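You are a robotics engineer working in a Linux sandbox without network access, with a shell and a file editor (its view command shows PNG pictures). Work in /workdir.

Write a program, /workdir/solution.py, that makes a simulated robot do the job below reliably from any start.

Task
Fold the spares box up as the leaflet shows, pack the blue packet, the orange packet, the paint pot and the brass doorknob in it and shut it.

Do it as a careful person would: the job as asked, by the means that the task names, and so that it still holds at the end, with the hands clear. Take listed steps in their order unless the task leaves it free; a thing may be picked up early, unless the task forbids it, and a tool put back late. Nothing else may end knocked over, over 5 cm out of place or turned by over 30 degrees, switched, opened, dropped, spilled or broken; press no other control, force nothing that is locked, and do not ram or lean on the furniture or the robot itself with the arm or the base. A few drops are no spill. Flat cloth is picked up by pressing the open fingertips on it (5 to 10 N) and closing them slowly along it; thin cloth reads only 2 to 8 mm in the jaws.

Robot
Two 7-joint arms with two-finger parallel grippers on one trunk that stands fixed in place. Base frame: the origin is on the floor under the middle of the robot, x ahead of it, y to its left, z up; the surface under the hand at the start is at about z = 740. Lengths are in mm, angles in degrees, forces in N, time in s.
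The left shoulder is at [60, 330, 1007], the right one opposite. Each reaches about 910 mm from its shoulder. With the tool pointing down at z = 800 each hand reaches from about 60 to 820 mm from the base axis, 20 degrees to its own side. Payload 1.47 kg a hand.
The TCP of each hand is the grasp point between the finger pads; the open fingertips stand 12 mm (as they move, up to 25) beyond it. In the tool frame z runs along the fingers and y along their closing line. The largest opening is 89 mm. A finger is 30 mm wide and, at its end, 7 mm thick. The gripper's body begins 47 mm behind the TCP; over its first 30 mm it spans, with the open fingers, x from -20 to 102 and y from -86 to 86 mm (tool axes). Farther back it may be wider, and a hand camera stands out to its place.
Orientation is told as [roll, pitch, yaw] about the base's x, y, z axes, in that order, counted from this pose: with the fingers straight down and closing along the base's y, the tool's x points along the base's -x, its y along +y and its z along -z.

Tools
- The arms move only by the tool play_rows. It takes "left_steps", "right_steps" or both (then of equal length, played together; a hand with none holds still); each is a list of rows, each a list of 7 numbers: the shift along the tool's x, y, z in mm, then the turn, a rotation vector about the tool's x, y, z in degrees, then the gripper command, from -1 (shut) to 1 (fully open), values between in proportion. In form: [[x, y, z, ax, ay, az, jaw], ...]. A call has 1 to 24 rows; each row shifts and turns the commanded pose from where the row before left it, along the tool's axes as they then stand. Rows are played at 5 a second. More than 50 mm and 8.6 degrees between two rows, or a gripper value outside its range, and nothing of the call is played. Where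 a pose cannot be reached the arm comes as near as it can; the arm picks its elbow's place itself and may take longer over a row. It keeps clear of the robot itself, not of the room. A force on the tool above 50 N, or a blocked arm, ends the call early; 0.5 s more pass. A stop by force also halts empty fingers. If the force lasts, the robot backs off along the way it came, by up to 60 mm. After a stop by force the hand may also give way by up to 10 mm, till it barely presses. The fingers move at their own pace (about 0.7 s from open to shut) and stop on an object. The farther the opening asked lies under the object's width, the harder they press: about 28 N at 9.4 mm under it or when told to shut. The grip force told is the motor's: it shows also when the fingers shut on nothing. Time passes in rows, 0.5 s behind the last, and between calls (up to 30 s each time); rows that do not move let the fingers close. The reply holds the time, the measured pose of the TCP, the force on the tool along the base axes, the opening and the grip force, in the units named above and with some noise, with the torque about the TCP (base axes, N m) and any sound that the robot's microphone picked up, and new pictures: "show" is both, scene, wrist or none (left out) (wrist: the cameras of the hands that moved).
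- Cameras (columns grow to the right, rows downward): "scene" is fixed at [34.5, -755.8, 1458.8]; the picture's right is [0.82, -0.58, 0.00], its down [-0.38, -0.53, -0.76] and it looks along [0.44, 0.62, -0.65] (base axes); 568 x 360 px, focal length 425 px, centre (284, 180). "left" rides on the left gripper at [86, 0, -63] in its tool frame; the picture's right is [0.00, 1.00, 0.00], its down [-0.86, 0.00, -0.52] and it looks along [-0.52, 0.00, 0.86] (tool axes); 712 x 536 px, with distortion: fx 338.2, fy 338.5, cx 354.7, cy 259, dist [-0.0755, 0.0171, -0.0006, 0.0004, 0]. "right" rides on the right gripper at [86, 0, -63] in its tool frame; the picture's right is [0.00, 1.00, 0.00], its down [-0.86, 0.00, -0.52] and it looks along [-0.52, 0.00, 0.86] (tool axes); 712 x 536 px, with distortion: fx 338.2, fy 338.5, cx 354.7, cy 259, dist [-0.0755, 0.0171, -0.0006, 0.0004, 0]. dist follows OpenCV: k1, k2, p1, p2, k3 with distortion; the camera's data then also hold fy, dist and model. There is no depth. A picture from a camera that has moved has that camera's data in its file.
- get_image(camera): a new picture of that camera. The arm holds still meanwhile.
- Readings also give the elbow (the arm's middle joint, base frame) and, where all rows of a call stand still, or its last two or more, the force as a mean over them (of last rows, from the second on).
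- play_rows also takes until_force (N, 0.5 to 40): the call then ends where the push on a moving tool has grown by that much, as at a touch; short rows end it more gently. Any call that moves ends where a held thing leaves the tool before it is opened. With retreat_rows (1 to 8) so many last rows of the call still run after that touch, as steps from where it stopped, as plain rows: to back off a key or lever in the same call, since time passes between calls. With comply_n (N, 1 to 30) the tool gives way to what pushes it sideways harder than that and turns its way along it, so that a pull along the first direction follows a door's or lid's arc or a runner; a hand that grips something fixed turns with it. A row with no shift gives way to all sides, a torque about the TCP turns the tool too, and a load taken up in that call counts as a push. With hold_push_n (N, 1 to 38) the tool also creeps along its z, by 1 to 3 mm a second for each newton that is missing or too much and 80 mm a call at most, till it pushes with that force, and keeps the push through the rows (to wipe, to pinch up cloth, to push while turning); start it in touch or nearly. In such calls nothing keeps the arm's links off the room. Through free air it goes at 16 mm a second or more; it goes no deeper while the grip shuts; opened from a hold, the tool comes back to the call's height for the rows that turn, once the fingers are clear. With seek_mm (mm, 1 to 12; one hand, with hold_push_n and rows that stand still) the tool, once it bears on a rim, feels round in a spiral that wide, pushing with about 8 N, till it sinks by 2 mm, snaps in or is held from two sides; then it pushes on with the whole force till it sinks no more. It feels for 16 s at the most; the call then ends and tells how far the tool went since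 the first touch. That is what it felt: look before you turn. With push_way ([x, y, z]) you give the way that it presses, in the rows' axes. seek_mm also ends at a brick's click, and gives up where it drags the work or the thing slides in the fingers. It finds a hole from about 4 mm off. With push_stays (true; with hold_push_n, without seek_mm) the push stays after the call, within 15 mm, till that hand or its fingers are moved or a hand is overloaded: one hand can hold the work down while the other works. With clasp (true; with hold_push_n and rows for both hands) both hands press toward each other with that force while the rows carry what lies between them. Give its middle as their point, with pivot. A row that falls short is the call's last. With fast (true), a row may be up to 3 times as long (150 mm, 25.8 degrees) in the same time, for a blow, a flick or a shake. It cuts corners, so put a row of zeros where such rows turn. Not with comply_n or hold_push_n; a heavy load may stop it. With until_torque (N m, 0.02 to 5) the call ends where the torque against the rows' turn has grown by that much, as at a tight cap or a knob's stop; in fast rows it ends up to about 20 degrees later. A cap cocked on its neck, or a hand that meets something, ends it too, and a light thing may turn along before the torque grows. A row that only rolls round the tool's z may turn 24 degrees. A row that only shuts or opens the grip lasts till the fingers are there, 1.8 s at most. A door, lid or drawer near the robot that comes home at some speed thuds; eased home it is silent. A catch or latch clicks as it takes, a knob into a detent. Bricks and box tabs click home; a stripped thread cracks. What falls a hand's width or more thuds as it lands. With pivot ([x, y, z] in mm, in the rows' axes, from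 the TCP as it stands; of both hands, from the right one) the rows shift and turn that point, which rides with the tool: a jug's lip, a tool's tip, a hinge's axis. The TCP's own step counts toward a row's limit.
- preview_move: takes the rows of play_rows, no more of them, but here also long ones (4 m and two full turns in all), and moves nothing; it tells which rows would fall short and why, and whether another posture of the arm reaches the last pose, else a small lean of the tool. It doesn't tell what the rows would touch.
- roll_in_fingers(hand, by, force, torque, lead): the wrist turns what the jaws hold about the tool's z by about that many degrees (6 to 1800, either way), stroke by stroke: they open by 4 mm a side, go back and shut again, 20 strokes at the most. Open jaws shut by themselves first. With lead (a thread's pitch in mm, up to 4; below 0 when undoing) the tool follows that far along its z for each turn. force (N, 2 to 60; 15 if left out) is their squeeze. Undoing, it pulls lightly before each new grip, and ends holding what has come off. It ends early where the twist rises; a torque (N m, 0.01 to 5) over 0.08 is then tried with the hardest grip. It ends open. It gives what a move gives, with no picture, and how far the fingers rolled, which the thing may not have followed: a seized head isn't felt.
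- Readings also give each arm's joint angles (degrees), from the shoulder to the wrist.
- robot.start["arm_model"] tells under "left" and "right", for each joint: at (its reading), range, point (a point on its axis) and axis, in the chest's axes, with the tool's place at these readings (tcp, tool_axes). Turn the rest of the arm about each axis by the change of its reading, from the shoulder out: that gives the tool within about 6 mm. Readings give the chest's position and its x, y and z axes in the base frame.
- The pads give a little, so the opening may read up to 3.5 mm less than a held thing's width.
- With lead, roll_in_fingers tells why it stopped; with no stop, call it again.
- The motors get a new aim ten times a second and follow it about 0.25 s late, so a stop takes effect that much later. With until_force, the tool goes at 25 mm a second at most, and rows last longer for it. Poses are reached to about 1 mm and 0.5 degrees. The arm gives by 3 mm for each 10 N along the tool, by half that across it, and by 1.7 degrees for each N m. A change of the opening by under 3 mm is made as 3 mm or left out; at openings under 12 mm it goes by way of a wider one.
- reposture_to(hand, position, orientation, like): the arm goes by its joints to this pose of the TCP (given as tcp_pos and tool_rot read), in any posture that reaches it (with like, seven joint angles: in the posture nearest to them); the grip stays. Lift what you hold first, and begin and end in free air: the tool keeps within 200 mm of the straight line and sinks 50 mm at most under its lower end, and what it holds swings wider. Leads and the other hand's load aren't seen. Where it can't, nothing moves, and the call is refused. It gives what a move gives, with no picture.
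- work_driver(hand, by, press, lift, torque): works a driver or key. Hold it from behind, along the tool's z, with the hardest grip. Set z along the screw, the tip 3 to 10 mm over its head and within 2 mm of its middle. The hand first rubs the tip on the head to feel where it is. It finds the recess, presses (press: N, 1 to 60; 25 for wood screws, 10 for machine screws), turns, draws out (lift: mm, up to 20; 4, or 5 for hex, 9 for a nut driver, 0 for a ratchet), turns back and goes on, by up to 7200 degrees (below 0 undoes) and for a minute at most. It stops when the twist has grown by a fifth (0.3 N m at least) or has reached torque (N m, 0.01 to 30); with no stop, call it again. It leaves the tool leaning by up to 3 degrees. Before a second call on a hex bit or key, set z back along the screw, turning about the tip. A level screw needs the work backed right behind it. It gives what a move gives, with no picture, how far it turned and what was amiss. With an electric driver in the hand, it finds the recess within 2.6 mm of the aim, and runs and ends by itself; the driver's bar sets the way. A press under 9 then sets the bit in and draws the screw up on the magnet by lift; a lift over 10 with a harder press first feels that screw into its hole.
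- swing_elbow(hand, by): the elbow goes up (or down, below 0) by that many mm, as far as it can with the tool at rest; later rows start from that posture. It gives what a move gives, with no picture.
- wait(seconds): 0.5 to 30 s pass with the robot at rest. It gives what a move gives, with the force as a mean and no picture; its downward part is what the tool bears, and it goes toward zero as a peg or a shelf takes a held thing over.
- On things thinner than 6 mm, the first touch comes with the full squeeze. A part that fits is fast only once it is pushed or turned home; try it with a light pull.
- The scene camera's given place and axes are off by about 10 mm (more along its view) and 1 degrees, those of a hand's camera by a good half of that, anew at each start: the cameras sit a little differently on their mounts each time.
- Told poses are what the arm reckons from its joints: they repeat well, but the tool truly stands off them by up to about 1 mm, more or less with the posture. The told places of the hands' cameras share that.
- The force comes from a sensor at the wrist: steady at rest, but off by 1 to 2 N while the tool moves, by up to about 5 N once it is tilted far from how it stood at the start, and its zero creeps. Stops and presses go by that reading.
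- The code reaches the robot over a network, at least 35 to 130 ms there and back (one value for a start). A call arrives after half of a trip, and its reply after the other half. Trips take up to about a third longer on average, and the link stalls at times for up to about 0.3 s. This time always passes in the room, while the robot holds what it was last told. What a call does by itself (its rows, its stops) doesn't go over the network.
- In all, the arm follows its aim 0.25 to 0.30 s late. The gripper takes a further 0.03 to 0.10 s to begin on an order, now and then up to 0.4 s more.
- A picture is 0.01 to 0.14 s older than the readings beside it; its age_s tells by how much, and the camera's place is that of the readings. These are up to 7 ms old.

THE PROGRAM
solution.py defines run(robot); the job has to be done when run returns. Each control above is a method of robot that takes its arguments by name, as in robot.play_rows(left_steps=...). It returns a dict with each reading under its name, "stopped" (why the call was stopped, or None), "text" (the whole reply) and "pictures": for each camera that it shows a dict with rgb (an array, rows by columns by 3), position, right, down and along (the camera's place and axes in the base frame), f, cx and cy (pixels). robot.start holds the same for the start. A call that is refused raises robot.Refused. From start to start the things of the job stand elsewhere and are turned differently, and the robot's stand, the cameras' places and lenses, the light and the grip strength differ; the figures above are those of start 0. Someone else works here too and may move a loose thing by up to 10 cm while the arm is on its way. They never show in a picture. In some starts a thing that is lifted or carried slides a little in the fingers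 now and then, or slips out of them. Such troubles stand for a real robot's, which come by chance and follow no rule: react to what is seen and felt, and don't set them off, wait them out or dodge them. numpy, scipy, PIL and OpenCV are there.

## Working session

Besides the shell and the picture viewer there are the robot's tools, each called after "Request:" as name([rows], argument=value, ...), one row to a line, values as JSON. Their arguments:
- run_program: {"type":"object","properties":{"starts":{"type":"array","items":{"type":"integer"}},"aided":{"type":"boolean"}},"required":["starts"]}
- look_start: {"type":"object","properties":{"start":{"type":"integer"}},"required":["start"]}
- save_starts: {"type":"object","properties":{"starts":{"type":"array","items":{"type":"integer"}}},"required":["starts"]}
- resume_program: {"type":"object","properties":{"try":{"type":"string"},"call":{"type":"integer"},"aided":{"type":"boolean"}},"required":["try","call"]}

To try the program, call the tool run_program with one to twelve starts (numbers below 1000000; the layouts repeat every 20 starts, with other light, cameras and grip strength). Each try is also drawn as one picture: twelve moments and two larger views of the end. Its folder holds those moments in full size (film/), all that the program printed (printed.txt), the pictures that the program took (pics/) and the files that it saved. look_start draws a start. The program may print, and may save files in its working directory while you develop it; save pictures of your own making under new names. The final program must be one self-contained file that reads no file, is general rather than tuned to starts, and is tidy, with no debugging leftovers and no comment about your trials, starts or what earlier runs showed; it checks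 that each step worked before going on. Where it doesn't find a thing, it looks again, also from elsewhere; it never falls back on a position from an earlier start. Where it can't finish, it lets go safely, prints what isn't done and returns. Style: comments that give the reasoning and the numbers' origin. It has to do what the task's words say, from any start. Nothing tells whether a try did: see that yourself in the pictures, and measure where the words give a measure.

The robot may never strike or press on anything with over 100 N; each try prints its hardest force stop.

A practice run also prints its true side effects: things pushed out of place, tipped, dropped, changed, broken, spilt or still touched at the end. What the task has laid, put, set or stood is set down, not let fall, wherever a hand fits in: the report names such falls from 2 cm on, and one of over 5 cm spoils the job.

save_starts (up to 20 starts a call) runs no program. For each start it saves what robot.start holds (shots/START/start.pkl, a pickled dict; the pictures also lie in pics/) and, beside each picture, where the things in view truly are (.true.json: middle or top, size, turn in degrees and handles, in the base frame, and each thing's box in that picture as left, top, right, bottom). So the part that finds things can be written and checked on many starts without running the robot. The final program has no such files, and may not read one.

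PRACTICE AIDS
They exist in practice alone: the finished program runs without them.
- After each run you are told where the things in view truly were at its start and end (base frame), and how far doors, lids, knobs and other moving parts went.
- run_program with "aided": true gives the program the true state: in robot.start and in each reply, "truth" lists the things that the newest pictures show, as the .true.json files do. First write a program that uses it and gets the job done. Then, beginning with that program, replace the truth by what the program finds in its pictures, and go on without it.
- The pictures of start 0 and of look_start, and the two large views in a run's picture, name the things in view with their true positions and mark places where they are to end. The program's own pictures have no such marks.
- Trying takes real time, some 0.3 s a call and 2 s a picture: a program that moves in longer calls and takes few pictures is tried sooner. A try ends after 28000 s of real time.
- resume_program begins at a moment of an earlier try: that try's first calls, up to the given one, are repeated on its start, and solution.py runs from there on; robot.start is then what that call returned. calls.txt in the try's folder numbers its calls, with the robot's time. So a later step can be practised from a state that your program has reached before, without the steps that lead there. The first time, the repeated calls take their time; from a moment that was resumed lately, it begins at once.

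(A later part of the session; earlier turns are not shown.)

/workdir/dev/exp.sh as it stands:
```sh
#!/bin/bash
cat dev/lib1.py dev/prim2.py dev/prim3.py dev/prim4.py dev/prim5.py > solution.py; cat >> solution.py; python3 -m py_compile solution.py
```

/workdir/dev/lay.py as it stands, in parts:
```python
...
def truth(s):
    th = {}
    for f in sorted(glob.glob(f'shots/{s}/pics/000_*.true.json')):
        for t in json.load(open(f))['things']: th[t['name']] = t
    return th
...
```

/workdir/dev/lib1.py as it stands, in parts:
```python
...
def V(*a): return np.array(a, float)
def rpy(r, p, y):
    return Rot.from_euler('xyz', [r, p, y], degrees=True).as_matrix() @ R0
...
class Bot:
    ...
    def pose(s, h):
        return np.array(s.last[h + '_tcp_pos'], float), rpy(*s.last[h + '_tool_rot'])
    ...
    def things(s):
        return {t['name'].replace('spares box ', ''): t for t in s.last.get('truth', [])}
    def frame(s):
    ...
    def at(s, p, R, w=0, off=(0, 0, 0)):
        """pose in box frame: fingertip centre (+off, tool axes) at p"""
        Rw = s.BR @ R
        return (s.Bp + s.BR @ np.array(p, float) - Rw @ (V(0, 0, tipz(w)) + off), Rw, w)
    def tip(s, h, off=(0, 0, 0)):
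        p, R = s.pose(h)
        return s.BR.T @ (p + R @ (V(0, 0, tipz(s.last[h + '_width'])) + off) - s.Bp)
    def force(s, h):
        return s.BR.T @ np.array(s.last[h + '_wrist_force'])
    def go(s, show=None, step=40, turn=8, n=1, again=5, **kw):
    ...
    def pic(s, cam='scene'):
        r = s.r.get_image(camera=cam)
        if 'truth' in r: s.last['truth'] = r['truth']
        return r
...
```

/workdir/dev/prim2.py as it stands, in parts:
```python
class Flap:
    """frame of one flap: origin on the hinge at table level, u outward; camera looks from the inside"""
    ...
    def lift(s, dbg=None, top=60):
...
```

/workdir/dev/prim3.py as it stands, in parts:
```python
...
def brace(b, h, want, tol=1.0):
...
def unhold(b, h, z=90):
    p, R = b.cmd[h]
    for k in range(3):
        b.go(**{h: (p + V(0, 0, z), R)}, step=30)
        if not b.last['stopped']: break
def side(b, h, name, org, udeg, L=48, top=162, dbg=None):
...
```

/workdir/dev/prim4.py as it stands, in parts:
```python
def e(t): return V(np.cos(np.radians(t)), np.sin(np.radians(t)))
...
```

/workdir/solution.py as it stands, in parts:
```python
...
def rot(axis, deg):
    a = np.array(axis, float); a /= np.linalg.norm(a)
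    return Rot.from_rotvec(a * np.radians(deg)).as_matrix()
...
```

```bash
cd /workdir; dev/exp.sh <<'EOF'
def run(robot):
    np.set_printoptions(suppress=True)
    b = Bot(robot); b.last['truth'] = robot.start['truth']; b.frame(); b.hf = 25
    b.w['left'] = 40; b.w['right'] = 40
    unhold(b, 'right', 120)
    b.go(right=b.at((0, -88, 130), rpy(0, 0, 270), 60), left=b.at((0, 330, 90), rpy(0, 0, 270), 40)); b.go(right=[b.at((0, -88, 130), rpy(0, 0, a), 60) for a in (180, 90)], left=[b.at((0, 330, 90), rpy(0, 0, a), 40) for a in (180, 90)])
    b.go(right=b.at((0, -88, 56), rpy(0, 0, 90), 60)); b.bias = b.force('right'); b.hf = 22; brace(b, 'right', None)
    L = 223
    f = Flap(b, 'left', 'back wall', (0, 91.6), 90, L, True); f.W = 40; f.N = 5
    f.go(f.side(L + 7, 70, 0, 3), step=48)
    f.lift(None, 0)
    def rep(t):
        b.pic('scene'); th = b.things()
        print(t, f.tip().round(1), (f.F.T @ b.force('left')).round(1), *[th.get(n, {}).get('now') for n in ('back wall', 'lid', 'lid flap', 'left lid wing', 'right lid wing', 'left back ear', 'left side', 'right side')], th['spares box']['centre'])
    def under(th, al, ov, pre):
        E = V(0, 1.5) + L * e(th) + 1.5 * e(th - 90); P = E - ov * e(max(90 - al, th)) - pre * e(-al)
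        return f.side(*P, al)
    f.go([under(3, 10, 4.5, 4), under(5, 24, 5, 3), under(8, 42, 8, 1), under(15, 50, 18, 0)]); rep(15)
    f.go([under(th, al, 25, 0) for th, al in ((30, 50), (45, 48), (60, 40), (75, 28))]); rep(75); f.du = 0
    for phi in (0, 15, 30, 45, 60, 70, 76, 82, 88):
        P = V(0, 49.6) + (148 + phi * 0.15) * e(90 + phi) + 1.5 * e(phi)
        f.go(f.side(P[0], P[1], max(0, 15 - phi)), step=20, show='wrist', **({'until_force': 12} if phi > 30 else {})); rep(phi)
        if phi == 0: unhold(b, 'right', 40); b.go(right=b.at((0, -240, 120), rpy(0, 0, 90), 60))
    f.go(f.side(-162, 46, 0), n=3, until_force=15, show='wrist'); rep('press')
    f.go(f.side(-162, 110, 0), n=3, show='wrist'); rep('free')
EOF
```

```text
(no output)
```

Request:
resume_program(try="028_start4", call=191, aided=true)

```text
start 4: the program ran to its end; ended at 404 s after 44 calls; force stops 0; side effects: spares box flap is still touched; picture: runs/030_start4/film.png
truly, at the start (base frame, mm): spares box middle [361.0, 74.0, 741.0], turned 3.0 degrees; blue packet middle [402.0, -390.0, 751.0], turned 38.0 degrees; spares box inside top [361.0, 76.0, 743.0], turned 3.0 degrees; orange packet middle [581.0, -309.0, 752.0], turned 142.0 degrees; paint pot middle [476.0, -292.0, 758.0], turned -107.0 degrees; brass doorknob middle [450.0, -218.0, 755.0], turned 112.0 degrees; spares box right front ear middle [477.0, -38.0, 741.0], turned to -0.0 degrees (shut 90.0, open 0.0); spares box right side middle [472.0, 79.0, 741.0], turned to 0.0 degrees (shut 90.0, open 0.0); spares box front wall middle [366.0, -42.0, 741.0], turned to -0.0 degrees (shut 90.0, open 0.0); spares box wall top middle [368.0, -69.0, 741.0], turned to -0.0 degrees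 (shut 90.0, open 0.0); spares box inner wall middle [369.0, -96.0, 741.0], turned to 0.0 degrees (shut 90.0, open 0.0); spares box right back ear middle [466.0, 194.0, 741.0], turned to 0.0 degrees (shut 90.0, open 0.0); spares box left front ear middle [256.0, -48.0, 741.0], turned to -0.0 degrees (shut 90.0, open 0.0); spares box back wall middle [356.0, 190.0, 741.0], turned to -0.0 degrees (shut 90.0, open 0.0); spares box left side middle [251.0, 69.0, 741.0], turned to 0.0 degrees (shut 90.0, open 0.0); spares box left back ear middle [246.0, 184.0, 741.0], turned to 0.0 degrees (shut 90.0, open 0.0)
truly, at the end (base frame, mm): spares box middle [377.0, -210.0, 757.0], turned -6.0 degrees; blue packet middle [402.0, -390.0, 751.0], turned 38.0 degrees; spares box inside top [377.0, -208.0, 758.0], turned -6.0 degrees; orange packet middle [581.0, -309.0, 752.0], turned 142.0 degrees; paint pot middle [478.0, -294.0, 758.0], turned -104.0 degrees; brass doorknob middle [440.0, -309.0, 755.0], turned 96.0 degrees; spares box lid middle [390.0, -76.0, 834.0], turned to 85.8 degrees (shut 90.0, open 0.0); spares box lid flap middle [388.0, -98.0, 914.0], turned to 104.0 degrees (shut 90.0, open 0.0); spares box wall top middle [369.0, -288.0, 820.0], turned to 89.3 degrees (shut 90.0, open 0.0); spares box right lid wing middle [467.0, -102.0, 836.0], turned to 98.4 degrees (shut 90.0, open 0.0); spares box inner wall middle [369.0, -289.0, 796.0], turned to 89.9 degrees (shut 90.0, open 0.0); spares box left lid wing middle [310.0, -87.0, 836.0], turned to 100.6 degrees (shut 90.0, open 0.0); spares box front wall middle [369.0, -296.0, 797.0], turned to 89.4 degrees (shut 90.0, open 0.0); spares box back wall middle [388.0, -96.0, 744.0], turned to 16.4 degrees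 (shut 90.0, open 0.0); spares box right back ear middle [446.0, -125.0, 766.0], turned to 89.1 degrees (shut 90.0, open 0.0); spares box right side middle [464.0, -214.0, 781.0], turned to 89.2 degrees (shut 90.0, open 0.0)
truly, parts that move: spares box right front ear turns from 90 (shut) to 0 (open) degrees: -0 at the start, -0 to -0 on the way, -0 at the end; spares box right side turns from 90 (shut) to 0 (open) degrees: 0 at the start, 0 to 89.2 on the way, 89.2 at the end; spares box front wall turns from 90 (shut) to 0 (open) degrees: -0 at the start, -0 to 90.6 on the way, 89.4 at the end; spares box wall top turns from 90 (shut) to 0 (open) degrees: -0 at the start, -0 to 89.3 on the way, 89.3 at the end; spares box inner wall turns from 90 (shut) to 0 (open) degrees: 0 at the start, 0 to 90 on the way, 89.9 at the end; spares box right back ear turns from 90 (shut) to 0 (open) degrees: 0 at the start, 0 to 89.2 on the way, 89.1 at the end; spares box left front ear turns from 90 (shut) to 0 (open) degrees: -0 at the start, -0 to -0 on the way, -0 at the end; spares box back wall turns from 90 (shut) to 0 (open) degrees: -0 at the start, -0 to 82 on the way, 16.4 at the end
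  du -0.8 dz 0.2
  pre 3.5 [223.3  -0.2   0.2] [7.2 3.2 3.7] [-4.5  4.7 21.5] -0.0
  level [221.7  -0.6   0.2] [6.8 0.3 2.2] [-4.7  5.  22.5] 0.2
15 [200.4   0.3  45.9] [ 0.4 -0.3 -1.9] 8.9 7.8 100.6 100.7 98.5 89.9 90.0 89.2 [402.0, -6.0, 741.0]
75 [ 51.7  -0.4 191.7] [ 0.6  0.6 -0.9] None 12.0 100.6 100.7 98.5 89.9 90.0 89.2 [402.0, -6.0, 741.0]
0 [  1.2   0.  196.8] [ 0.6 -0.  -0.6] 82.0 10.9 100.6 100.6 98.5 None 90.0 89.2 [402.0, -6.0, 741.0]
15 [-38.   -0.  194.8] [ 0.4  0.1 -0.2] 63.9 6.0 100.6 100.6 98.4 89.6 90.0 89.2 [391.0, -126.0, 742.0]
30 [-75.5  -0.2 182.3] [ 0.5  0.1 -0.3] 69.6 7.1 100.6 100.6 98.4 89.6 90.0 89.2 [390.0, -139.0, 742.0]
45 [-108.7   -0.7  159.9] [ 0.4 -0.3 -0.2] 73.7 7.4 100.6 100.6 98.4 89.5 90.0 89.2 [388.0, -155.0, 742.0]
60 [-120.4   -1.5  151.4] [ 0.5  0.2 -0.4] 64.0 22.0 100.6 100.6 98.4 89.5 90.0 89.2 [388.0, -157.0, 743.0]
70 [-149.1   -1.1  107. ] [ 0.3 -0.5  2.8] 19.5 88.4 100.6 100.6 98.4 89.5 90.0 89.2 [379.0, -197.0, 768.0]
76 [-151.5   -1.8  105. ] [ 0.4 -1.1  2.4] 14.4 91.1 100.7 100.6 98.4 89.5 90.0 89.2 [379.0, -201.0, 764.0]
82 [-151.4   -1.9  104.7] [ 0.8 -0.5  2.4] 13.5 91.1 103.9 100.6 98.4 89.5 90.0 89.2 [379.0, -202.0, 763.0]
88 [-153.8   -1.9  105. ] [ 0.8 -0.   1.9] 13.3 91.4 105.9 100.6 98.4 89.5 90.0 89.2 [379.0, -202.0, 762.0]
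press [-154.2   -2.2  105. ] [0.3 0.  1.7] 12.5 91.4 105.6 100.6 98.4 89.5 90.0 89.2 [380.0, -203.0, 761.0]
free [-161.7   -0.   110.1] [0.4 0.7 1.6] 16.4 85.8 104.0 100.6 98.4 89.5 90.0 89.2 [377.0, -210.0, 757.0]
```

```bash
cd /workdir; python3 - <<'EOF'
s=open('solution.py').read()
a=s.index("    for phi in (0, 15, 30, 45, 60")
s=s[:a]+'''    def push(phi, r, al):
        c = min(0, 30 * e(-al) @ e(phi))
        return f.side(*(V(0, 49.6) + r * e(90 + phi) + (1.5 - c) * e(phi)), al)
    for phi, r in ((0, 140), (20, 130), (40, 125), (55, 125), (65, 128), (72, 131), (78, 134), (84, 137), (89, 140)):
        f.go(push(phi, r, 25), step=20, show='wrist', **({'until_force': 12} if phi > 30 else {})); rep(phi)
        if phi == 55: unhold(b, 'right', 10); b.go(right=b.at((0, -240, 100), rpy(0, 0, 90), 60))
    f.go(push(93, 140, 25), n=3, until_force=15, show='wrist'); rep('press')
    f.go(f.side(-140, 130, 25), n=3, show='wrist'); rep('free')
'''
s=s.replace("b.go(right=b.at((0, -88, 56), rpy(0, 0, 90), 60));","b.go(right=b.at((0, -95, 58), rot(X, 10) @ rpy(0, 0, 90), 60));")
open('solution.py','w').write(s)
EOF
```

```text
(no output)
```

Request:
resume_program(try="028_start4", call=191, aided=true)

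```text
start 4: the program crashed; ended at 396 s after 37 calls; force stops 0; side effects: spares box lid is still touched; picture: runs/031_start4/film.png
truly, at the start (base frame, mm): spares box middle [361.0, 74.0, 741.0], turned 3.0 degrees; blue packet middle [402.0, -390.0, 751.0], turned 38.0 degrees; spares box inside top [361.0, 76.0, 743.0], turned 3.0 degrees; orange packet middle [581.0, -309.0, 752.0], turned 142.0 degrees; paint pot middle [476.0, -292.0, 758.0], turned -107.0 degrees; brass doorknob middle [450.0, -218.0, 755.0], turned 112.0 degrees; spares box right front ear middle [477.0, -38.0, 741.0], turned to -0.0 degrees (shut 90.0, open 0.0); spares box right side middle [472.0, 79.0, 741.0], turned to 0.0 degrees (shut 90.0, open 0.0); spares box front wall middle [366.0, -42.0, 741.0], turned to -0.0 degrees (shut 90.0, open 0.0); spares box wall top middle [368.0, -69.0, 741.0], turned to -0.0 degrees (shut 90.0, open 0.0); spares box inner wall middle [369.0, -96.0, 741.0], turned to 0.0 degrees (shut 90.0, open 0.0); spares box right back ear middle [466.0, 194.0, 741.0], turned to 0.0 degrees (shut 90.0, open 0.0); spares box left front ear middle [256.0, -48.0, 741.0], turned to -0.0 degrees (shut 90.0, open 0.0); spares box back wall middle [356.0, 190.0, 741.0], turned to -0.0 degrees (shut 90.0, open 0.0); spares box left side middle [251.0, 69.0, 741.0], turned to 0.0 degrees (shut 90.0, open 0.0); spares box left back ear middle [246.0, 184.0, 741.0], turned to 0.0 degrees (shut 90.0, open 0.0)
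truly, at the end (base frame, mm): spares box middle [399.0, -22.0, 741.0], turned -6.0 degrees; blue packet middle [402.0, -390.0, 751.0], turned 38.0 degrees; orange packet middle [581.0, -309.0, 752.0], turned 142.0 degrees; paint pot middle [476.0, -292.0, 758.0], turned -107.0 degrees; brass doorknob middle [450.0, -218.0, 755.0], turned 112.0 degrees; spares box lid middle [400.0, -15.0, 810.0], turned to 76.1 degrees (shut 90.0, open 0.0); spares box lid flap middle [391.0, -100.0, 810.0], turned to 100.5 degrees (shut 90.0, open 0.0); spares box right lid wing middle [478.0, -31.0, 792.0], turned to 98.4 degrees (shut 90.0, open 0.0); spares box left lid wing middle [321.0, -14.0, 792.0], turned to 100.6 degrees (shut 90.0, open 0.0); spares box wall top middle [390.0, -110.0, 790.0], turned to 88.2 degrees (shut 90.0, open 0.0); spares box right side middle [486.0, -31.0, 766.0], turned to 89.2 degrees (shut 90.0, open 0.0); spares box inner wall middle [390.0, -106.0, 766.0], turned to 90.9 degrees (shut 90.0, open 0.0); spares box left side middle [313.0, -13.0, 766.0], turned to 90.0 degrees (shut 90.0, open 0.0); spares box back wall middle [409.0, 69.0, 766.0], turned to 90.5 degrees (shut 90.0, open 0.0); spares box front wall middle [390.0, -113.0, 766.0], turned to 89.4 degrees (shut 90.0, open 0.0)
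truly, parts that move: spares box right front ear turns from 90 (shut) to 0 (open) degrees: -0 at the start, -0 to 90.7 on the way, 90.7 at the end; spares box right side turns from 90 (shut) to 0 (open) degrees: 0 at the start, 0 to 89.2 on the way, 89.2 at the end; spares box front wall turns from 90 (shut) to 0 (open) degrees: -0 at the start, -0 to 90.6 on the way, 89.4 at the end; spares box wall top turns from 90 (shut) to 0 (open) degrees: -0 at the start, -0 to 88.2 on the way, 88.2 at the end; spares box inner wall turns from 90 (shut) to 0 (open) degrees: 0 at the start, 0 to 90.9 on the way, 90.9 at the end; spares box right back ear turns from 90 (shut) to 0 (open) degrees: 0 at the start, 0 to 89.1 on the way, 89.1 at the end; spares box left front ear turns from 90 (shut) to 0 (open) degrees: -0 at the start, -0 to -0 on the way, -0 at the end; spares box back wall turns from 90 (shut) to 0 (open) degrees: -0 at the start, -0 to 90.5 on the way, 90.5 at the end
  du 1.9 dz 0.1
  pre 5.3 [223.8  -0.2   0.1] [5.4 1.8 3.1] [-4.4  5.1 21.9] -0.0
  level [222.5  -0.8   0.2] [ 5.  -0.2  0.2] [-4.8  5.2 22.1] 0.4
15 [203.9  -0.3  46.1] [ 0.7  0.5 -1.8] None 7.6 100.6 100.7 98.5 89.9 90.0 89.2 [402.0, -5.0, 741.0]
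75 [ 54.   -1.1 191.5] [ 1.1  0.3 -0.9] 65.9 11.8 100.6 100.7 98.5 None 90.0 89.2 [402.0, -5.0, 742.0]
0 [  1.4  -1.9 187.8] [ 1.   0.5 -0.9] 82.4 10.7 100.6 100.6 98.5 None 90.0 89.2 [402.0, -5.0, 741.0]
20 [-43.7  -1.5 170.9] [ 1.  -0.2 -0.3] 90.5 20.1 100.6 100.6 98.5 None 90.0 89.2 [402.0, -5.0, 741.0]
40 [-79.1  -1.5 145. ] [ 0.8 -0.5  0.2] 90.5 40.1 100.6 100.6 98.4 None 90.0 89.2 [402.0, -5.0, 741.0]
55 [-101.1   -1.7  120.7] [ 0.9 -0.2 -0.4] 90.5 55.2 100.6 100.6 98.4 None 90.0 89.2 [402.0, -5.0, 741.0]
65 [-115.7   -0.9  103.5] [ 0.4 -0.4  0.1] 90.5 63.5 100.6 100.6 98.4 None 90.0 89.2 [400.0, -14.0, 741.0]
72 [-123.3   -0.7   93.6] [-0.3  0.3  0.3] 90.5 69.9 100.6 100.6 98.4 None 90.0 89.2 [399.0, -18.0, 741.0]
Traceback (most recent call last):
  File "solution.py", line 401, in run
    f.go(push(phi, r, 25), step=20, show='wrist', **({'until_force': 12} if phi > 30 else {})); rep(phi)
                                                                                                ~~~^^^^^
  File "solution.py", line 391, in rep
    print(t, f.tip().round(1), (f.F.T @ b.force('left')).round(1), *[th.get(n, {}).get('now') for n in ('back wall', 'lid', 'lid flap', 'left lid wing', 'right lid wing', 'left back ear', 'left side', 'right side')], th['spares box']['centre'])
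                                                                                                                                                                                                                         ~~^^^^^^^^^^^^^^
KeyError: 'spares box'
```

```bash
cd /workdir; tail -2 runs/031_start4/calls.txt; dev/exp.sh <<'EOF'
def run(robot):
    np.set_printoptions(suppress=True)
    b = Bot(robot); b.Bp = V(399, -22, 740); b.BR = rot(Z, -6)
    b.w['left'] = 40; b.w['right'] = 60
    f = Flap(b, 'left', 'back wall', (0, 91.6), 90, 223, True); f.W = 40
    def rep(t):
        b.pic('scene'); th = b.things()
        print(t, f.tip().round(1), (f.F.T @ b.force('left')).round(1), *[th.get(n, {}).get('now') for n in ('back wall', 'lid', 'lid flap', 'left lid wing', 'right lid wing', 'left side', 'right side')])
    def push(phi, r, al):
        c = min(0, 30 * e(-al) @ e(phi))
        return f.side(*(V(0, 49.6) + r * e(90 + phi) + (1.5 - c) * e(phi)), al)
    for phi, r in ((80, 152), (84, 154), (88, 156), (90, 156), (93, 156)):
        f.go(push(phi, r, 25), step=20, show='wrist', until_force=12); rep(phi)
    f.go(f.side(-150, 100, 25), n=3, show='wrist'); rep('free')
    robot.wait(seconds=20); rep('later')
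    b.pic('right')
EOF
```

```text
227 395.8 s play_rows
228 395.9 s get_image
```

Request:
resume_program(try="031_start4", call=228, aided=true)

```text
start 4: the program ran to its end; ended at 425 s after 15 calls; force stops 0; side effects: spares box lid is still touched; picture: runs/032_start4/film.png
truly, at the start (base frame, mm): spares box middle [361.0, 74.0, 741.0], turned 3.0 degrees; blue packet middle [402.0, -390.0, 751.0], turned 38.0 degrees; spares box inside top [361.0, 76.0, 743.0], turned 3.0 degrees; orange packet middle [581.0, -309.0, 752.0], turned 142.0 degrees; paint pot middle [476.0, -292.0, 758.0], turned -107.0 degrees; brass doorknob middle [450.0, -218.0, 755.0], turned 112.0 degrees; spares box right front ear middle [477.0, -38.0, 741.0], turned to -0.0 degrees (shut 90.0, open 0.0); spares box right side middle [472.0, 79.0, 741.0], turned to 0.0 degrees (shut 90.0, open 0.0); spares box front wall middle [366.0, -42.0, 741.0], turned to -0.0 degrees (shut 90.0, open 0.0); spares box wall top middle [368.0, -69.0, 741.0], turned to -0.0 degrees (shut 90.0, open 0.0); spares box inner wall middle [369.0, -96.0, 741.0], turned to 0.0 degrees (shut 90.0, open 0.0); spares box right back ear middle [466.0, 194.0, 741.0], turned to 0.0 degrees (shut 90.0, open 0.0); spares box left front ear middle [256.0, -48.0, 741.0], turned to -0.0 degrees (shut 90.0, open 0.0); spares box back wall middle [356.0, 190.0, 741.0], turned to -0.0 degrees (shut 90.0, open 0.0); spares box left side middle [251.0, 69.0, 741.0], turned to 0.0 degrees (shut 90.0, open 0.0); spares box left back ear middle [246.0, 184.0, 741.0], turned to 0.0 degrees (shut 90.0, open 0.0)
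truly, at the end (base frame, mm): spares box middle [392.0, -60.0, 741.0], turned -6.0 degrees; blue packet middle [402.0, -390.0, 751.0], turned 38.0 degrees; spares box inside top [392.0, -58.0, 743.0], turned -6.0 degrees; orange packet middle [581.0, -309.0, 752.0], turned 142.0 degrees; paint pot middle [476.0, -292.0, 758.0], turned -107.0 degrees; brass doorknob middle [450.0, -218.0, 755.0], turned 112.0 degrees; spares box lid middle [394.0, -45.0, 822.0], turned to 72.9 degrees (shut 90.0, open 0.0); spares box lid flap middle [385.0, -128.0, 835.0], turned to 100.3 degrees (shut 90.0, open 0.0); spares box right lid wing middle [472.0, -63.0, 806.0], turned to 98.4 degrees (shut 90.0, open 0.0); spares box left lid wing middle [315.0, -46.0, 806.0], turned to 100.5 degrees (shut 90.0, open 0.0); spares box wall top middle [383.0, -148.0, 790.0], turned to 88.2 degrees (shut 90.0, open 0.0); spares box right side middle [478.0, -69.0, 766.0], turned to 89.4 degrees (shut 90.0, open 0.0); spares box inner wall middle [383.0, -144.0, 766.0], turned to 90.9 degrees (shut 90.0, open 0.0); spares box left side middle [306.0, -51.0, 766.0], turned to 90.0 degrees (shut 90.0, open 0.0); spares box back wall middle [402.0, 33.0, 766.0], turned to 84.9 degrees (shut 90.0, open 0.0); spares box front wall middle [383.0, -151.0, 766.0], turned to 89.4 degrees (shut 90.0, open 0.0)
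truly, parts that move: spares box right front ear turns from 90 (shut) to 0 (open) degrees: -0 at the start, -0 to -0 on the way, -0 at the end; spares box right side turns from 90 (shut) to 0 (open) degrees: 0 at the start, 0 to 89.4 on the way, 89.4 at the end; spares box front wall turns from 90 (shut) to 0 (open) degrees: -0 at the start, -0 to 89.4 on the way, 89.4 at the end; spares box wall top turns from 90 (shut) to 0 (open) degrees: -0 at the start, -0 to 88.2 on the way, 88.2 at the end; spares box inner wall turns from 90 (shut) to 0 (open) degrees: 0 at the start, 0 to 90.9 on the way, 90.9 at the end; spares box right back ear turns from 90 (shut) to 0 (open) degrees: 0 at the start, 0 to 90 on the way, 90 at the end; spares box left front ear turns from 90 (shut) to 0 (open) degrees: -0 at the start, -0 to -0 on the way, -0 at the end; spares box back wall turns from 90 (shut) to 0 (open) degrees: -0 at the start, -0 to 90.5 on the way, 84.9 at the end
80 [-148.    -0.7   85.1] [ 0.1  0.3 -0.1] 90.5 75.7 100.5 100.6 98.4 90.0 89.2
84 [-151.7    0.1   76.6] [0.5 0.3 0.1] 90.5 81.3 100.5 100.6 98.4 90.0 89.2
88 [-155.1    0.1   68.3] [-0.1  0.4  0. ] 90.5 86.7 100.4 100.6 98.4 90.0 89.2
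90 [-155.7   -0.1   63.6] [-0.4  0.3  0.1] 90.4 89.8 100.4 100.6 98.4 90.0 89.2
93 [-156.4   -0.2   59.6] [1.5 1.2 6.1] 90.5 91.9 100.4 100.6 98.4 90.0 89.4
free [-150.    -0.3   99.7] [ 0.2  0.1 -0.6] 85.0 73.0 100.3 100.5 98.4 90.0 89.4
later [-150.    -0.3   99.7] [ 0.2  0.1 -0.6] 84.9 72.9 100.3 100.5 98.4 90.0 89.4
```

```bash
cd /workdir; cat runs/032_start4/calls.txt | tail -16 | tr '\n' ';'; dev/exp.sh <<'EOF'
def run(robot):
    np.set_printoptions(suppress=True)
    b = Bot(robot); b.w['left'] = 40; b.w['right'] = 60
    def rep(t):
        b.pic('scene'); th = b.things()
        print(t, b.pose('left')[0], b.last['left_wrist_force'], *[th.get(n, {}).get('now') for n in ('back wall', 'lid', 'lid flap', 'left lid wing', 'right lid wing', 'left side', 'right side')])
    p, R = b.cmd['left']
    for dz in (-4, -8, -11):
        b.go(left=(p + V(0, 0, dz), R), n=5); rep(dz)
    print(list(b.last.keys())); 
    b.go(left=(p + V(0, 0, 30), R), n=5); rep('free'); b.pic('right')
    print([t for t in b.last['truth'] if 'lid' in t['name']][:2])
EOF
```

```text
228 395.9 s get_image;229 398.0 s play_rows;230 398.1 s get_image;231 399.1 s play_rows;232 399.3 s get_image;233 400.3 s play_rows;234 400.4 s get_image;235 401.4 s play_rows;236 401.6 s get_image;237 402.5 s play_rows;238 402.6 s get_image;239 403.9 s play_rows;240 404.0 s get_image;241 424.6 s wait;242 424.7 s get_image;243 424.9 s get_image;
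```

Request:
resume_program(try="032_start4", call=237, aided=true)

```text
start 4: the program ran to its end; ended at 411 s after 10 calls; force stops 0; side effects: spares box lid is still touched; picture: runs/033_start4/film.png
truly, at the start (base frame, mm): spares box middle [361.0, 74.0, 741.0], turned 3.0 degrees; blue packet middle [402.0, -390.0, 751.0], turned 38.0 degrees; spares box inside top [361.0, 76.0, 743.0], turned 3.0 degrees; orange packet middle [581.0, -309.0, 752.0], turned 142.0 degrees; paint pot middle [476.0, -292.0, 758.0], turned -107.0 degrees; brass doorknob middle [450.0, -218.0, 755.0], turned 112.0 degrees; spares box right front ear middle [477.0, -38.0, 741.0], turned to -0.0 degrees (shut 90.0, open 0.0); spares box right side middle [472.0, 79.0, 741.0], turned to 0.0 degrees (shut 90.0, open 0.0); spares box front wall middle [366.0, -42.0, 741.0], turned to -0.0 degrees (shut 90.0, open 0.0); spares box wall top middle [368.0, -69.0, 741.0], turned to -0.0 degrees (shut 90.0, open 0.0); spares box inner wall middle [369.0, -96.0, 741.0], turned to 0.0 degrees (shut 90.0, open 0.0); spares box right back ear middle [466.0, 194.0, 741.0], turned to 0.0 degrees (shut 90.0, open 0.0); spares box left front ear middle [256.0, -48.0, 741.0], turned to -0.0 degrees (shut 90.0, open 0.0); spares box back wall middle [356.0, 190.0, 741.0], turned to -0.0 degrees (shut 90.0, open 0.0); spares box left side middle [251.0, 69.0, 741.0], turned to 0.0 degrees (shut 90.0, open 0.0); spares box left back ear middle [246.0, 184.0, 741.0], turned to 0.0 degrees (shut 90.0, open 0.0)
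truly, at the end (base frame, mm): spares box middle [392.0, -60.0, 741.0], turned -6.0 degrees; blue packet middle [402.0, -390.0, 751.0], turned 38.0 degrees; spares box inside top [393.0, -59.0, 743.0], turned -6.0 degrees; orange packet middle [581.0, -309.0, 752.0], turned 142.0 degrees; paint pot middle [476.0, -292.0, 758.0], turned -107.0 degrees; brass doorknob middle [450.0, -218.0, 755.0], turned 112.0 degrees; spares box lid middle [394.0, -49.0, 812.0], turned to 78.8 degrees (shut 90.0, open 0.0); spares box lid flap middle [385.0, -133.0, 815.0], turned to 100.4 degrees (shut 90.0, open 0.0); spares box right lid wing middle [472.0, -65.0, 795.0], turned to 98.4 degrees (shut 90.0, open 0.0); spares box left lid wing middle [315.0, -49.0, 795.0], turned to 100.5 degrees (shut 90.0, open 0.0); spares box wall top middle [383.0, -148.0, 790.0], turned to 88.2 degrees (shut 90.0, open 0.0); spares box inner wall middle [384.0, -145.0, 766.0], turned to 90.9 degrees (shut 90.0, open 0.0); spares box right side middle [479.0, -69.0, 766.0], turned to 89.4 degrees (shut 90.0, open 0.0); spares box left side middle [306.0, -51.0, 766.0], turned to 90.0 degrees (shut 90.0, open 0.0); spares box front wall middle [383.0, -152.0, 766.0], turned to 89.4 degrees (shut 90.0, open 0.0); spares box back wall middle [402.0, 33.0, 766.0], turned to 85.9 degrees (shut 90.0, open 0.0)
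truly, parts that move: spares box right front ear turns from 90 (shut) to 0 (open) degrees: -0 at the start, -0 to -0 on the way, -0 at the end; spares box right side turns from 90 (shut) to 0 (open) degrees: 0 at the start, 0 to 89.4 on the way, 89.4 at the end; spares box front wall turns from 90 (shut) to 0 (open) degrees: -0 at the start, -0 to 89.4 on the way, 89.4 at the end; spares box wall top turns from 90 (shut) to 0 (open) degrees: -0 at the start, -0 to 88.2 on the way, 88.2 at the end; spares box inner wall turns from 90 (shut) to 0 (open) degrees: 0 at the start, 0 to 90.9 on the way, 90.9 at the end; spares box right back ear turns from 90 (shut) to 0 (open) degrees: 0 at the start, 0 to 0 on the way, 0 at the end; spares box left front ear turns from 90 (shut) to 0 (open) degrees: -0 at the start, -0 to -0 on the way, -0 at the end; spares box back wall turns from 90 (shut) to 0 (open) degrees: -0 at the start, -0 to 90.7 on the way, 85.9 at the end
-4 [395.4 -63.1 814.7] [-2.5, 4.7, 12.5] 90.6 91.9 100.6 100.6 98.4 90.0 89.4
-8 [395.8 -63.8 814.4] [-3.1, 6.2, 20.0] 90.6 91.9 100.9 100.5 98.4 90.0 89.4
-11 [395.9 -64.  814.1] [-4.1, 8.6, 26.1] 90.7 91.8 101.4 100.5 98.4 90.0 89.4
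['stopped', 'text', 't', 'left_tcp_pos', 'left_tool_rot', 'left_wrist_force', 'left_moment', 'left_width', 'left_grip_force', 'left_joint angles', 'left_elbow', 'right_tcp_pos', 'right_tool_rot', 'right_wrist_force', 'right_moment', 'right_width', 'right_grip_force', 'right_joint angles', 'right_elbow', "left joints allow a turn about the tool's z of", 'chest position', 'chest axes', 'truth', 'pictures']
free [394.9 -63.  845. ] [0.0, 0.1, -0.4] 85.9 78.8 100.4 100.5 98.4 90.0 89.4
[{'name': 'spares box lid', 'centre': [394.0, -49.0, 812.0], 'moves': 'turns', 'axis': [0.99, -0.1, 0.0], 'pivot': [402.0, 34.0, 789.0], 'now': 78.8, 'shut_open': [90.0, 0.0]}, {'name': 'spares box lid flap', 'centre': [385.0, -133.0, 815.0], 'handles': [[385.0, -134.0, 803.0]], 'moves': 'turns', 'axis': [0.99, -0.1, 0.0], 'pivot': [385.0, -132.0, 835.0], 'now': 100.4, 'shut_open': [90.0, 0.0]}]
```

```bash
cd /workdir; tail -22 runs/028_start4/calls.txt | tr '\n' ';'; python3 -c "
import sys; sys.path.insert(0,'dev'); from lay import truth
t=truth(4)
for n in ('blue packet','orange packet','paint pot','brass doorknob'): print(t[n])"
```

```text
170 307.7 s play_rows;171 312.1 s play_rows;172 315.1 s play_rows;173 319.9 s play_rows;174 322.0 s play_rows;175 325.6 s play_rows;176 326.9 s play_rows;177 327.8 s play_rows;178 329.0 s play_rows;179 330.2 s play_rows;180 331.1 s play_rows;181 332.8 s play_rows;182 333.9 s play_rows;183 334.9 s play_rows;184 336.2 s play_rows;185 337.8 s play_rows;186 339.2 s play_rows;187 341.9 s play_rows;188 344.8 s play_rows;189 349.6 s play_rows;190 351.7 s play_rows;191 351.8 s get_image;{'name': 'blue packet', 'centre': [402.0, -390.0, 751.0], 'size': [58.0, 40.0, 22.0], 'yaw': 38.0, 'tilt': 0, 'foot_top_z': [740.0, 762.0], 'box': [444, 59, 462, 75]}
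{'name': 'orange packet', 'centre': [581.0, -309.0, 752.0], 'size': [70.0, 42.0, 24.0], 'yaw': 142.0, 'tilt': 0, 'foot_top_z': [740.0, 764.0], 'box': [369, 41, 393, 64]}
{'name': 'paint pot', 'centre': [476.0, -292.0, 758.0], 'size': [37.0, 37.0, 36.0], 'yaw': -107.0, 'tilt': 0, 'foot_top_z': [740.0, 776.0], 'box': [403, 59, 420, 79]}
{'name': 'brass doorknob', 'centre': [450.0, -218.0, 755.0], 'size': [34.0, 34.0, 30.0], 'yaw': 112.0, 'tilt': 0, 'foot_top_z': [740.0, 770.0], 'box': [396, 79, 411, 95]}
```

```bash
cd /workdir; ls; ls dev; cat dev/exp.sh; wc -l dev/*.py; cat dev/lib1.py
```

```text
__pycache__
a.png
b.png
dev
m0.png
m1.png
pics
runs
shots
solution.py
start0
exp.sh
lay.py
lib0.py
lib1.py
ortho.py
prim1.py
prim2.py
prim3.py
prim4.py
prim5.py
#!/bin/bash
cat dev/lib1.py dev/prim2.py dev/prim3.py dev/prim4.py dev/prim5.py > solution.py; cat >> solution.py; python3 -m py_compile solution.py
   16 dev/lay.py
   46 dev/lib0.py
  116 dev/lib1.py
   32 dev/ortho.py
   54 dev/prim1.py
   50 dev/prim2.py
   47 dev/prim3.py
   64 dev/prim4.py
  100 dev/prim5.py
  525 total
import numpy as np, cv2, json, pickle
from scipy.spatial.transform import Rotation as Rot

R0 = np.diag([-1.0, 1.0, -1.0])
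X, Y, Z = np.eye(3)
def V(*a): return np.array(a, float)
def rpy(r, p, y):
    return Rot.from_euler('xyz', [r, p, y], degrees=True).as_matrix() @ R0
def rot(axis, deg):
    a = np.array(axis, float); a /= np.linalg.norm(a)
    return Rot.from_rotvec(a * np.radians(deg)).as_matrix()
def tipz(w):
    return np.sqrt(55.0**2 - (w / 2 - 9.0)**2) - 29.9
def jaw_of(w): return float(np.clip(w / 44.5 - 1, -1, 1))

class Bot:
    def __init__(s, robot):
        s.r = robot; s.last = robot.start
        s.cmd = {}; s.w = {}
        s.Bp = V(0, 0, 0); s.BR = np.eye(3)
        for h in ('left', 'right'):
            s.sync(h); s.w[h] = s.last[h + '_width']
    def pose(s, h):
        return np.array(s.last[h + '_tcp_pos'], float), rpy(*s.last[h + '_tool_rot'])
    def sync(s, h):
        s.cmd[h] = s.pose(h)
    def things(s):
        return {t['name'].replace('spares box ', ''): t for t in s.last.get('truth', [])}
    def frame(s):
        th = s.things()
        c = th['spares box']['centre']; yaw = th['spares box']['yaw']
        est = []
        for n, loc in (('right front ear', (111.25, -88.2)), ('left front ear', (-111.25, -88.2)), ('right back ear', (111.25, 88.2)), ('left back ear', (-111.25, 88.2)), ('front wall', (0, -91.6)), ('back wall', (0, 91.6)), ('left side', (-86.5, 0)), ('right side', (86.5, 0))):
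            if n in th and ('ear' not in n or abs(th[n]['pivot'][2] - 741.5) < 1.1) and (n not in ('lid', 'lid flap')): est.append((loc, th[n]['pivot'][:2]))
        est.append(((0, 0), c[:2]))
        A = np.array([e[0] for e in est], float); B = np.array([e[1] for e in est], float)
        if len(A) > 2:
            a = A - A.mean(0); b = B - B.mean(0)
            yaw = np.degrees(np.arctan2((a[:, 0] * b[:, 1] - a[:, 1] * b[:, 0]).sum(), (a * b).sum()))
        s.BR = rot(Z, yaw); s.Bp = V(*(B.mean(0) - s.BR[:2, :2] @ A.mean(0)), 740); s.yaw = yaw
        0 and print('frame', s.Bp.round(1), round(yaw, 2))
    def look(s, cam):
        s.pic(cam); s.frame()
    def at(s, p, R, w=0, off=(0, 0, 0)):
        """pose in box frame: fingertip centre (+off, tool axes) at p"""
        Rw = s.BR @ R
        return (s.Bp + s.BR @ np.array(p, float) - Rw @ (V(0, 0, tipz(w)) + off), Rw, w)
    def tip(s, h, off=(0, 0, 0)):
        p, R = s.pose(h)
        return s.BR.T @ (p + R @ (V(0, 0, tipz(s.last[h + '_width'])) + off) - s.Bp)
    def force(s, h):
        return s.BR.T @ np.array(s.last[h + '_wrist_force'])
    def go(s, show=None, step=40, turn=8, n=1, again=5, **kw):
        tg = {h: kw.pop(h) for h in ('left', 'right') if h in kw}
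        tg = {h: (t if isinstance(t, list) else [t]) for h, t in tg.items()}
        K = max(len(t) for t in tg.values())
        rows = {h: [] for h in tg}; owner = []
        for k in range(K):
            N = n; cur = {h: t[min(k, len(t) - 1)] for h, t in tg.items()}
            for h, t in cur.items():
                p0, Ra = s.cmd[h]
                N = max(N, int(np.ceil(np.linalg.norm(np.array(t[0]) - p0) / step)), int(np.ceil(np.degrees(np.linalg.norm(rv0 := Rot.from_matrix(Ra.T @ t[1]).as_rotvec())) / (23.5 if turn == 8 and np.abs(rv0[:2]).max() < 1e-7 and np.linalg.norm(np.array(t[0]) - p0) < 1e-6 else turn))))
            owner += [k] * N
            for h, t in cur.items():
                p0, Ra = s.cmd[h]; rv = Rot.from_matrix(Ra.T @ t[1]).as_rotvec() / N
                if len(t) > 2: s.w[h] = t[2]
                d = (np.array(t[0]) - p0) / N; R = Ra
                for i in range(N):
                    rows[h].append([*map(float, R.T @ d), *map(float, np.degrees(rv)), jaw_of(s.w[h])])
                    R = R @ Rot.from_rotvec(rv).as_matrix()
                s.cmd[h] = (np.array(t[0], float), t[1])
        N = len(next(iter(rows.values())))
        for i in range(0, N, 24):
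            a = {h + '_steps': r[i:i + 24] for h, r in rows.items()}
            if show and i + 24 >= N: a['show'] = show
            s.last = s.r.play_rows(**a, **kw)
            extra = [l for l in s.last['text'].split('\n') if not any(l.startswith(k) for k in ('t:', 'left_', 'right_', 'chest', 'left joints allow', 'right joints allow'))]
            if 'held thing' in (s.last['stopped'] or '') and again:
                import re
                row = i + int(re.search(r'row (\d+)', s.last['text']).group(1)) - 1
                for h in tg: s.sync(h)
                return s.go(show=show, step=step, turn=turn, n=n, again=again - 1, **{h: t[min(owner[row], len(t) - 1):] for h, t in tg.items()}, **kw)
            extra = [e for e in extra if 'as much as was asked' not in e]
            if extra: print('  !!', [e[:160] for e in extra])
            if s.last['stopped'] or 'out of reach' in s.last['text']:
                for h in tg: s.sync(h)
                break
        return s.last
    def fix(s, h, t):
        """move to t, then take out the residual"""
        s.go(**{h: t}); s.sync(h); s.go(**{h: t})
    def pic(s, cam='scene'):
        r = s.r.get_image(camera=cam)
        if 'truth' in r: s.last['truth'] = r['truth']
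        return r
    def say(s, tag='', hands=('left', 'right'), parts=(), only=None):
        th = s.things(); o = f"[{s.last['t']:.1f}] {tag} "
        for h in hands: o += f"{h[0]} tip {s.tip(h).round(1)} F {s.force(h).round(1)} w {s.last[h + '_width']} | "
        o += ' '.join(f"{n}={t['now']}" for n, t in th.items() if 'now' in t and (abs(t['now']) > 0.5 or n in parts) and (only is None or any(k in n for k in only.split(','))))
        if 'spares box' in th: o += f" box {th['spares box']['centre']} {th['spares box']['yaw']} {th['spares box']['tilt']}"
        print(o)
    def press(s, h, t, depth=3.0, f=2.5):
        """down till touch, then depth more"""
        p, R, w = t
        s.go(**{h: (p + V(0, 0, 6), R, w)})
        s.go(**{h: (p - V(0, 0, 6), R, w)}, step=1.5, until_force=f)
        s.sync(h); p = s.cmd[h][0]
        z = s.tip(h)[2]
        s.go(**{h: (p - V(0, 0, depth), R, w)})
        return z
    def hold(s, h, t, f=10):
        p, R, w = t
        s.go(**{h: (p + V(0, 0, 4), R, w)})
        way = R.T @ V(0, 0, -1)
        s.last = s.r.play_rows(**{h + '_steps': [[0, 0, 0, 0, 0, 0, jaw_of(w)]] * 6}, hold_push_n=f, push_way=[float(v) for v in way], push_stays=True)
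        s.sync(h)
```

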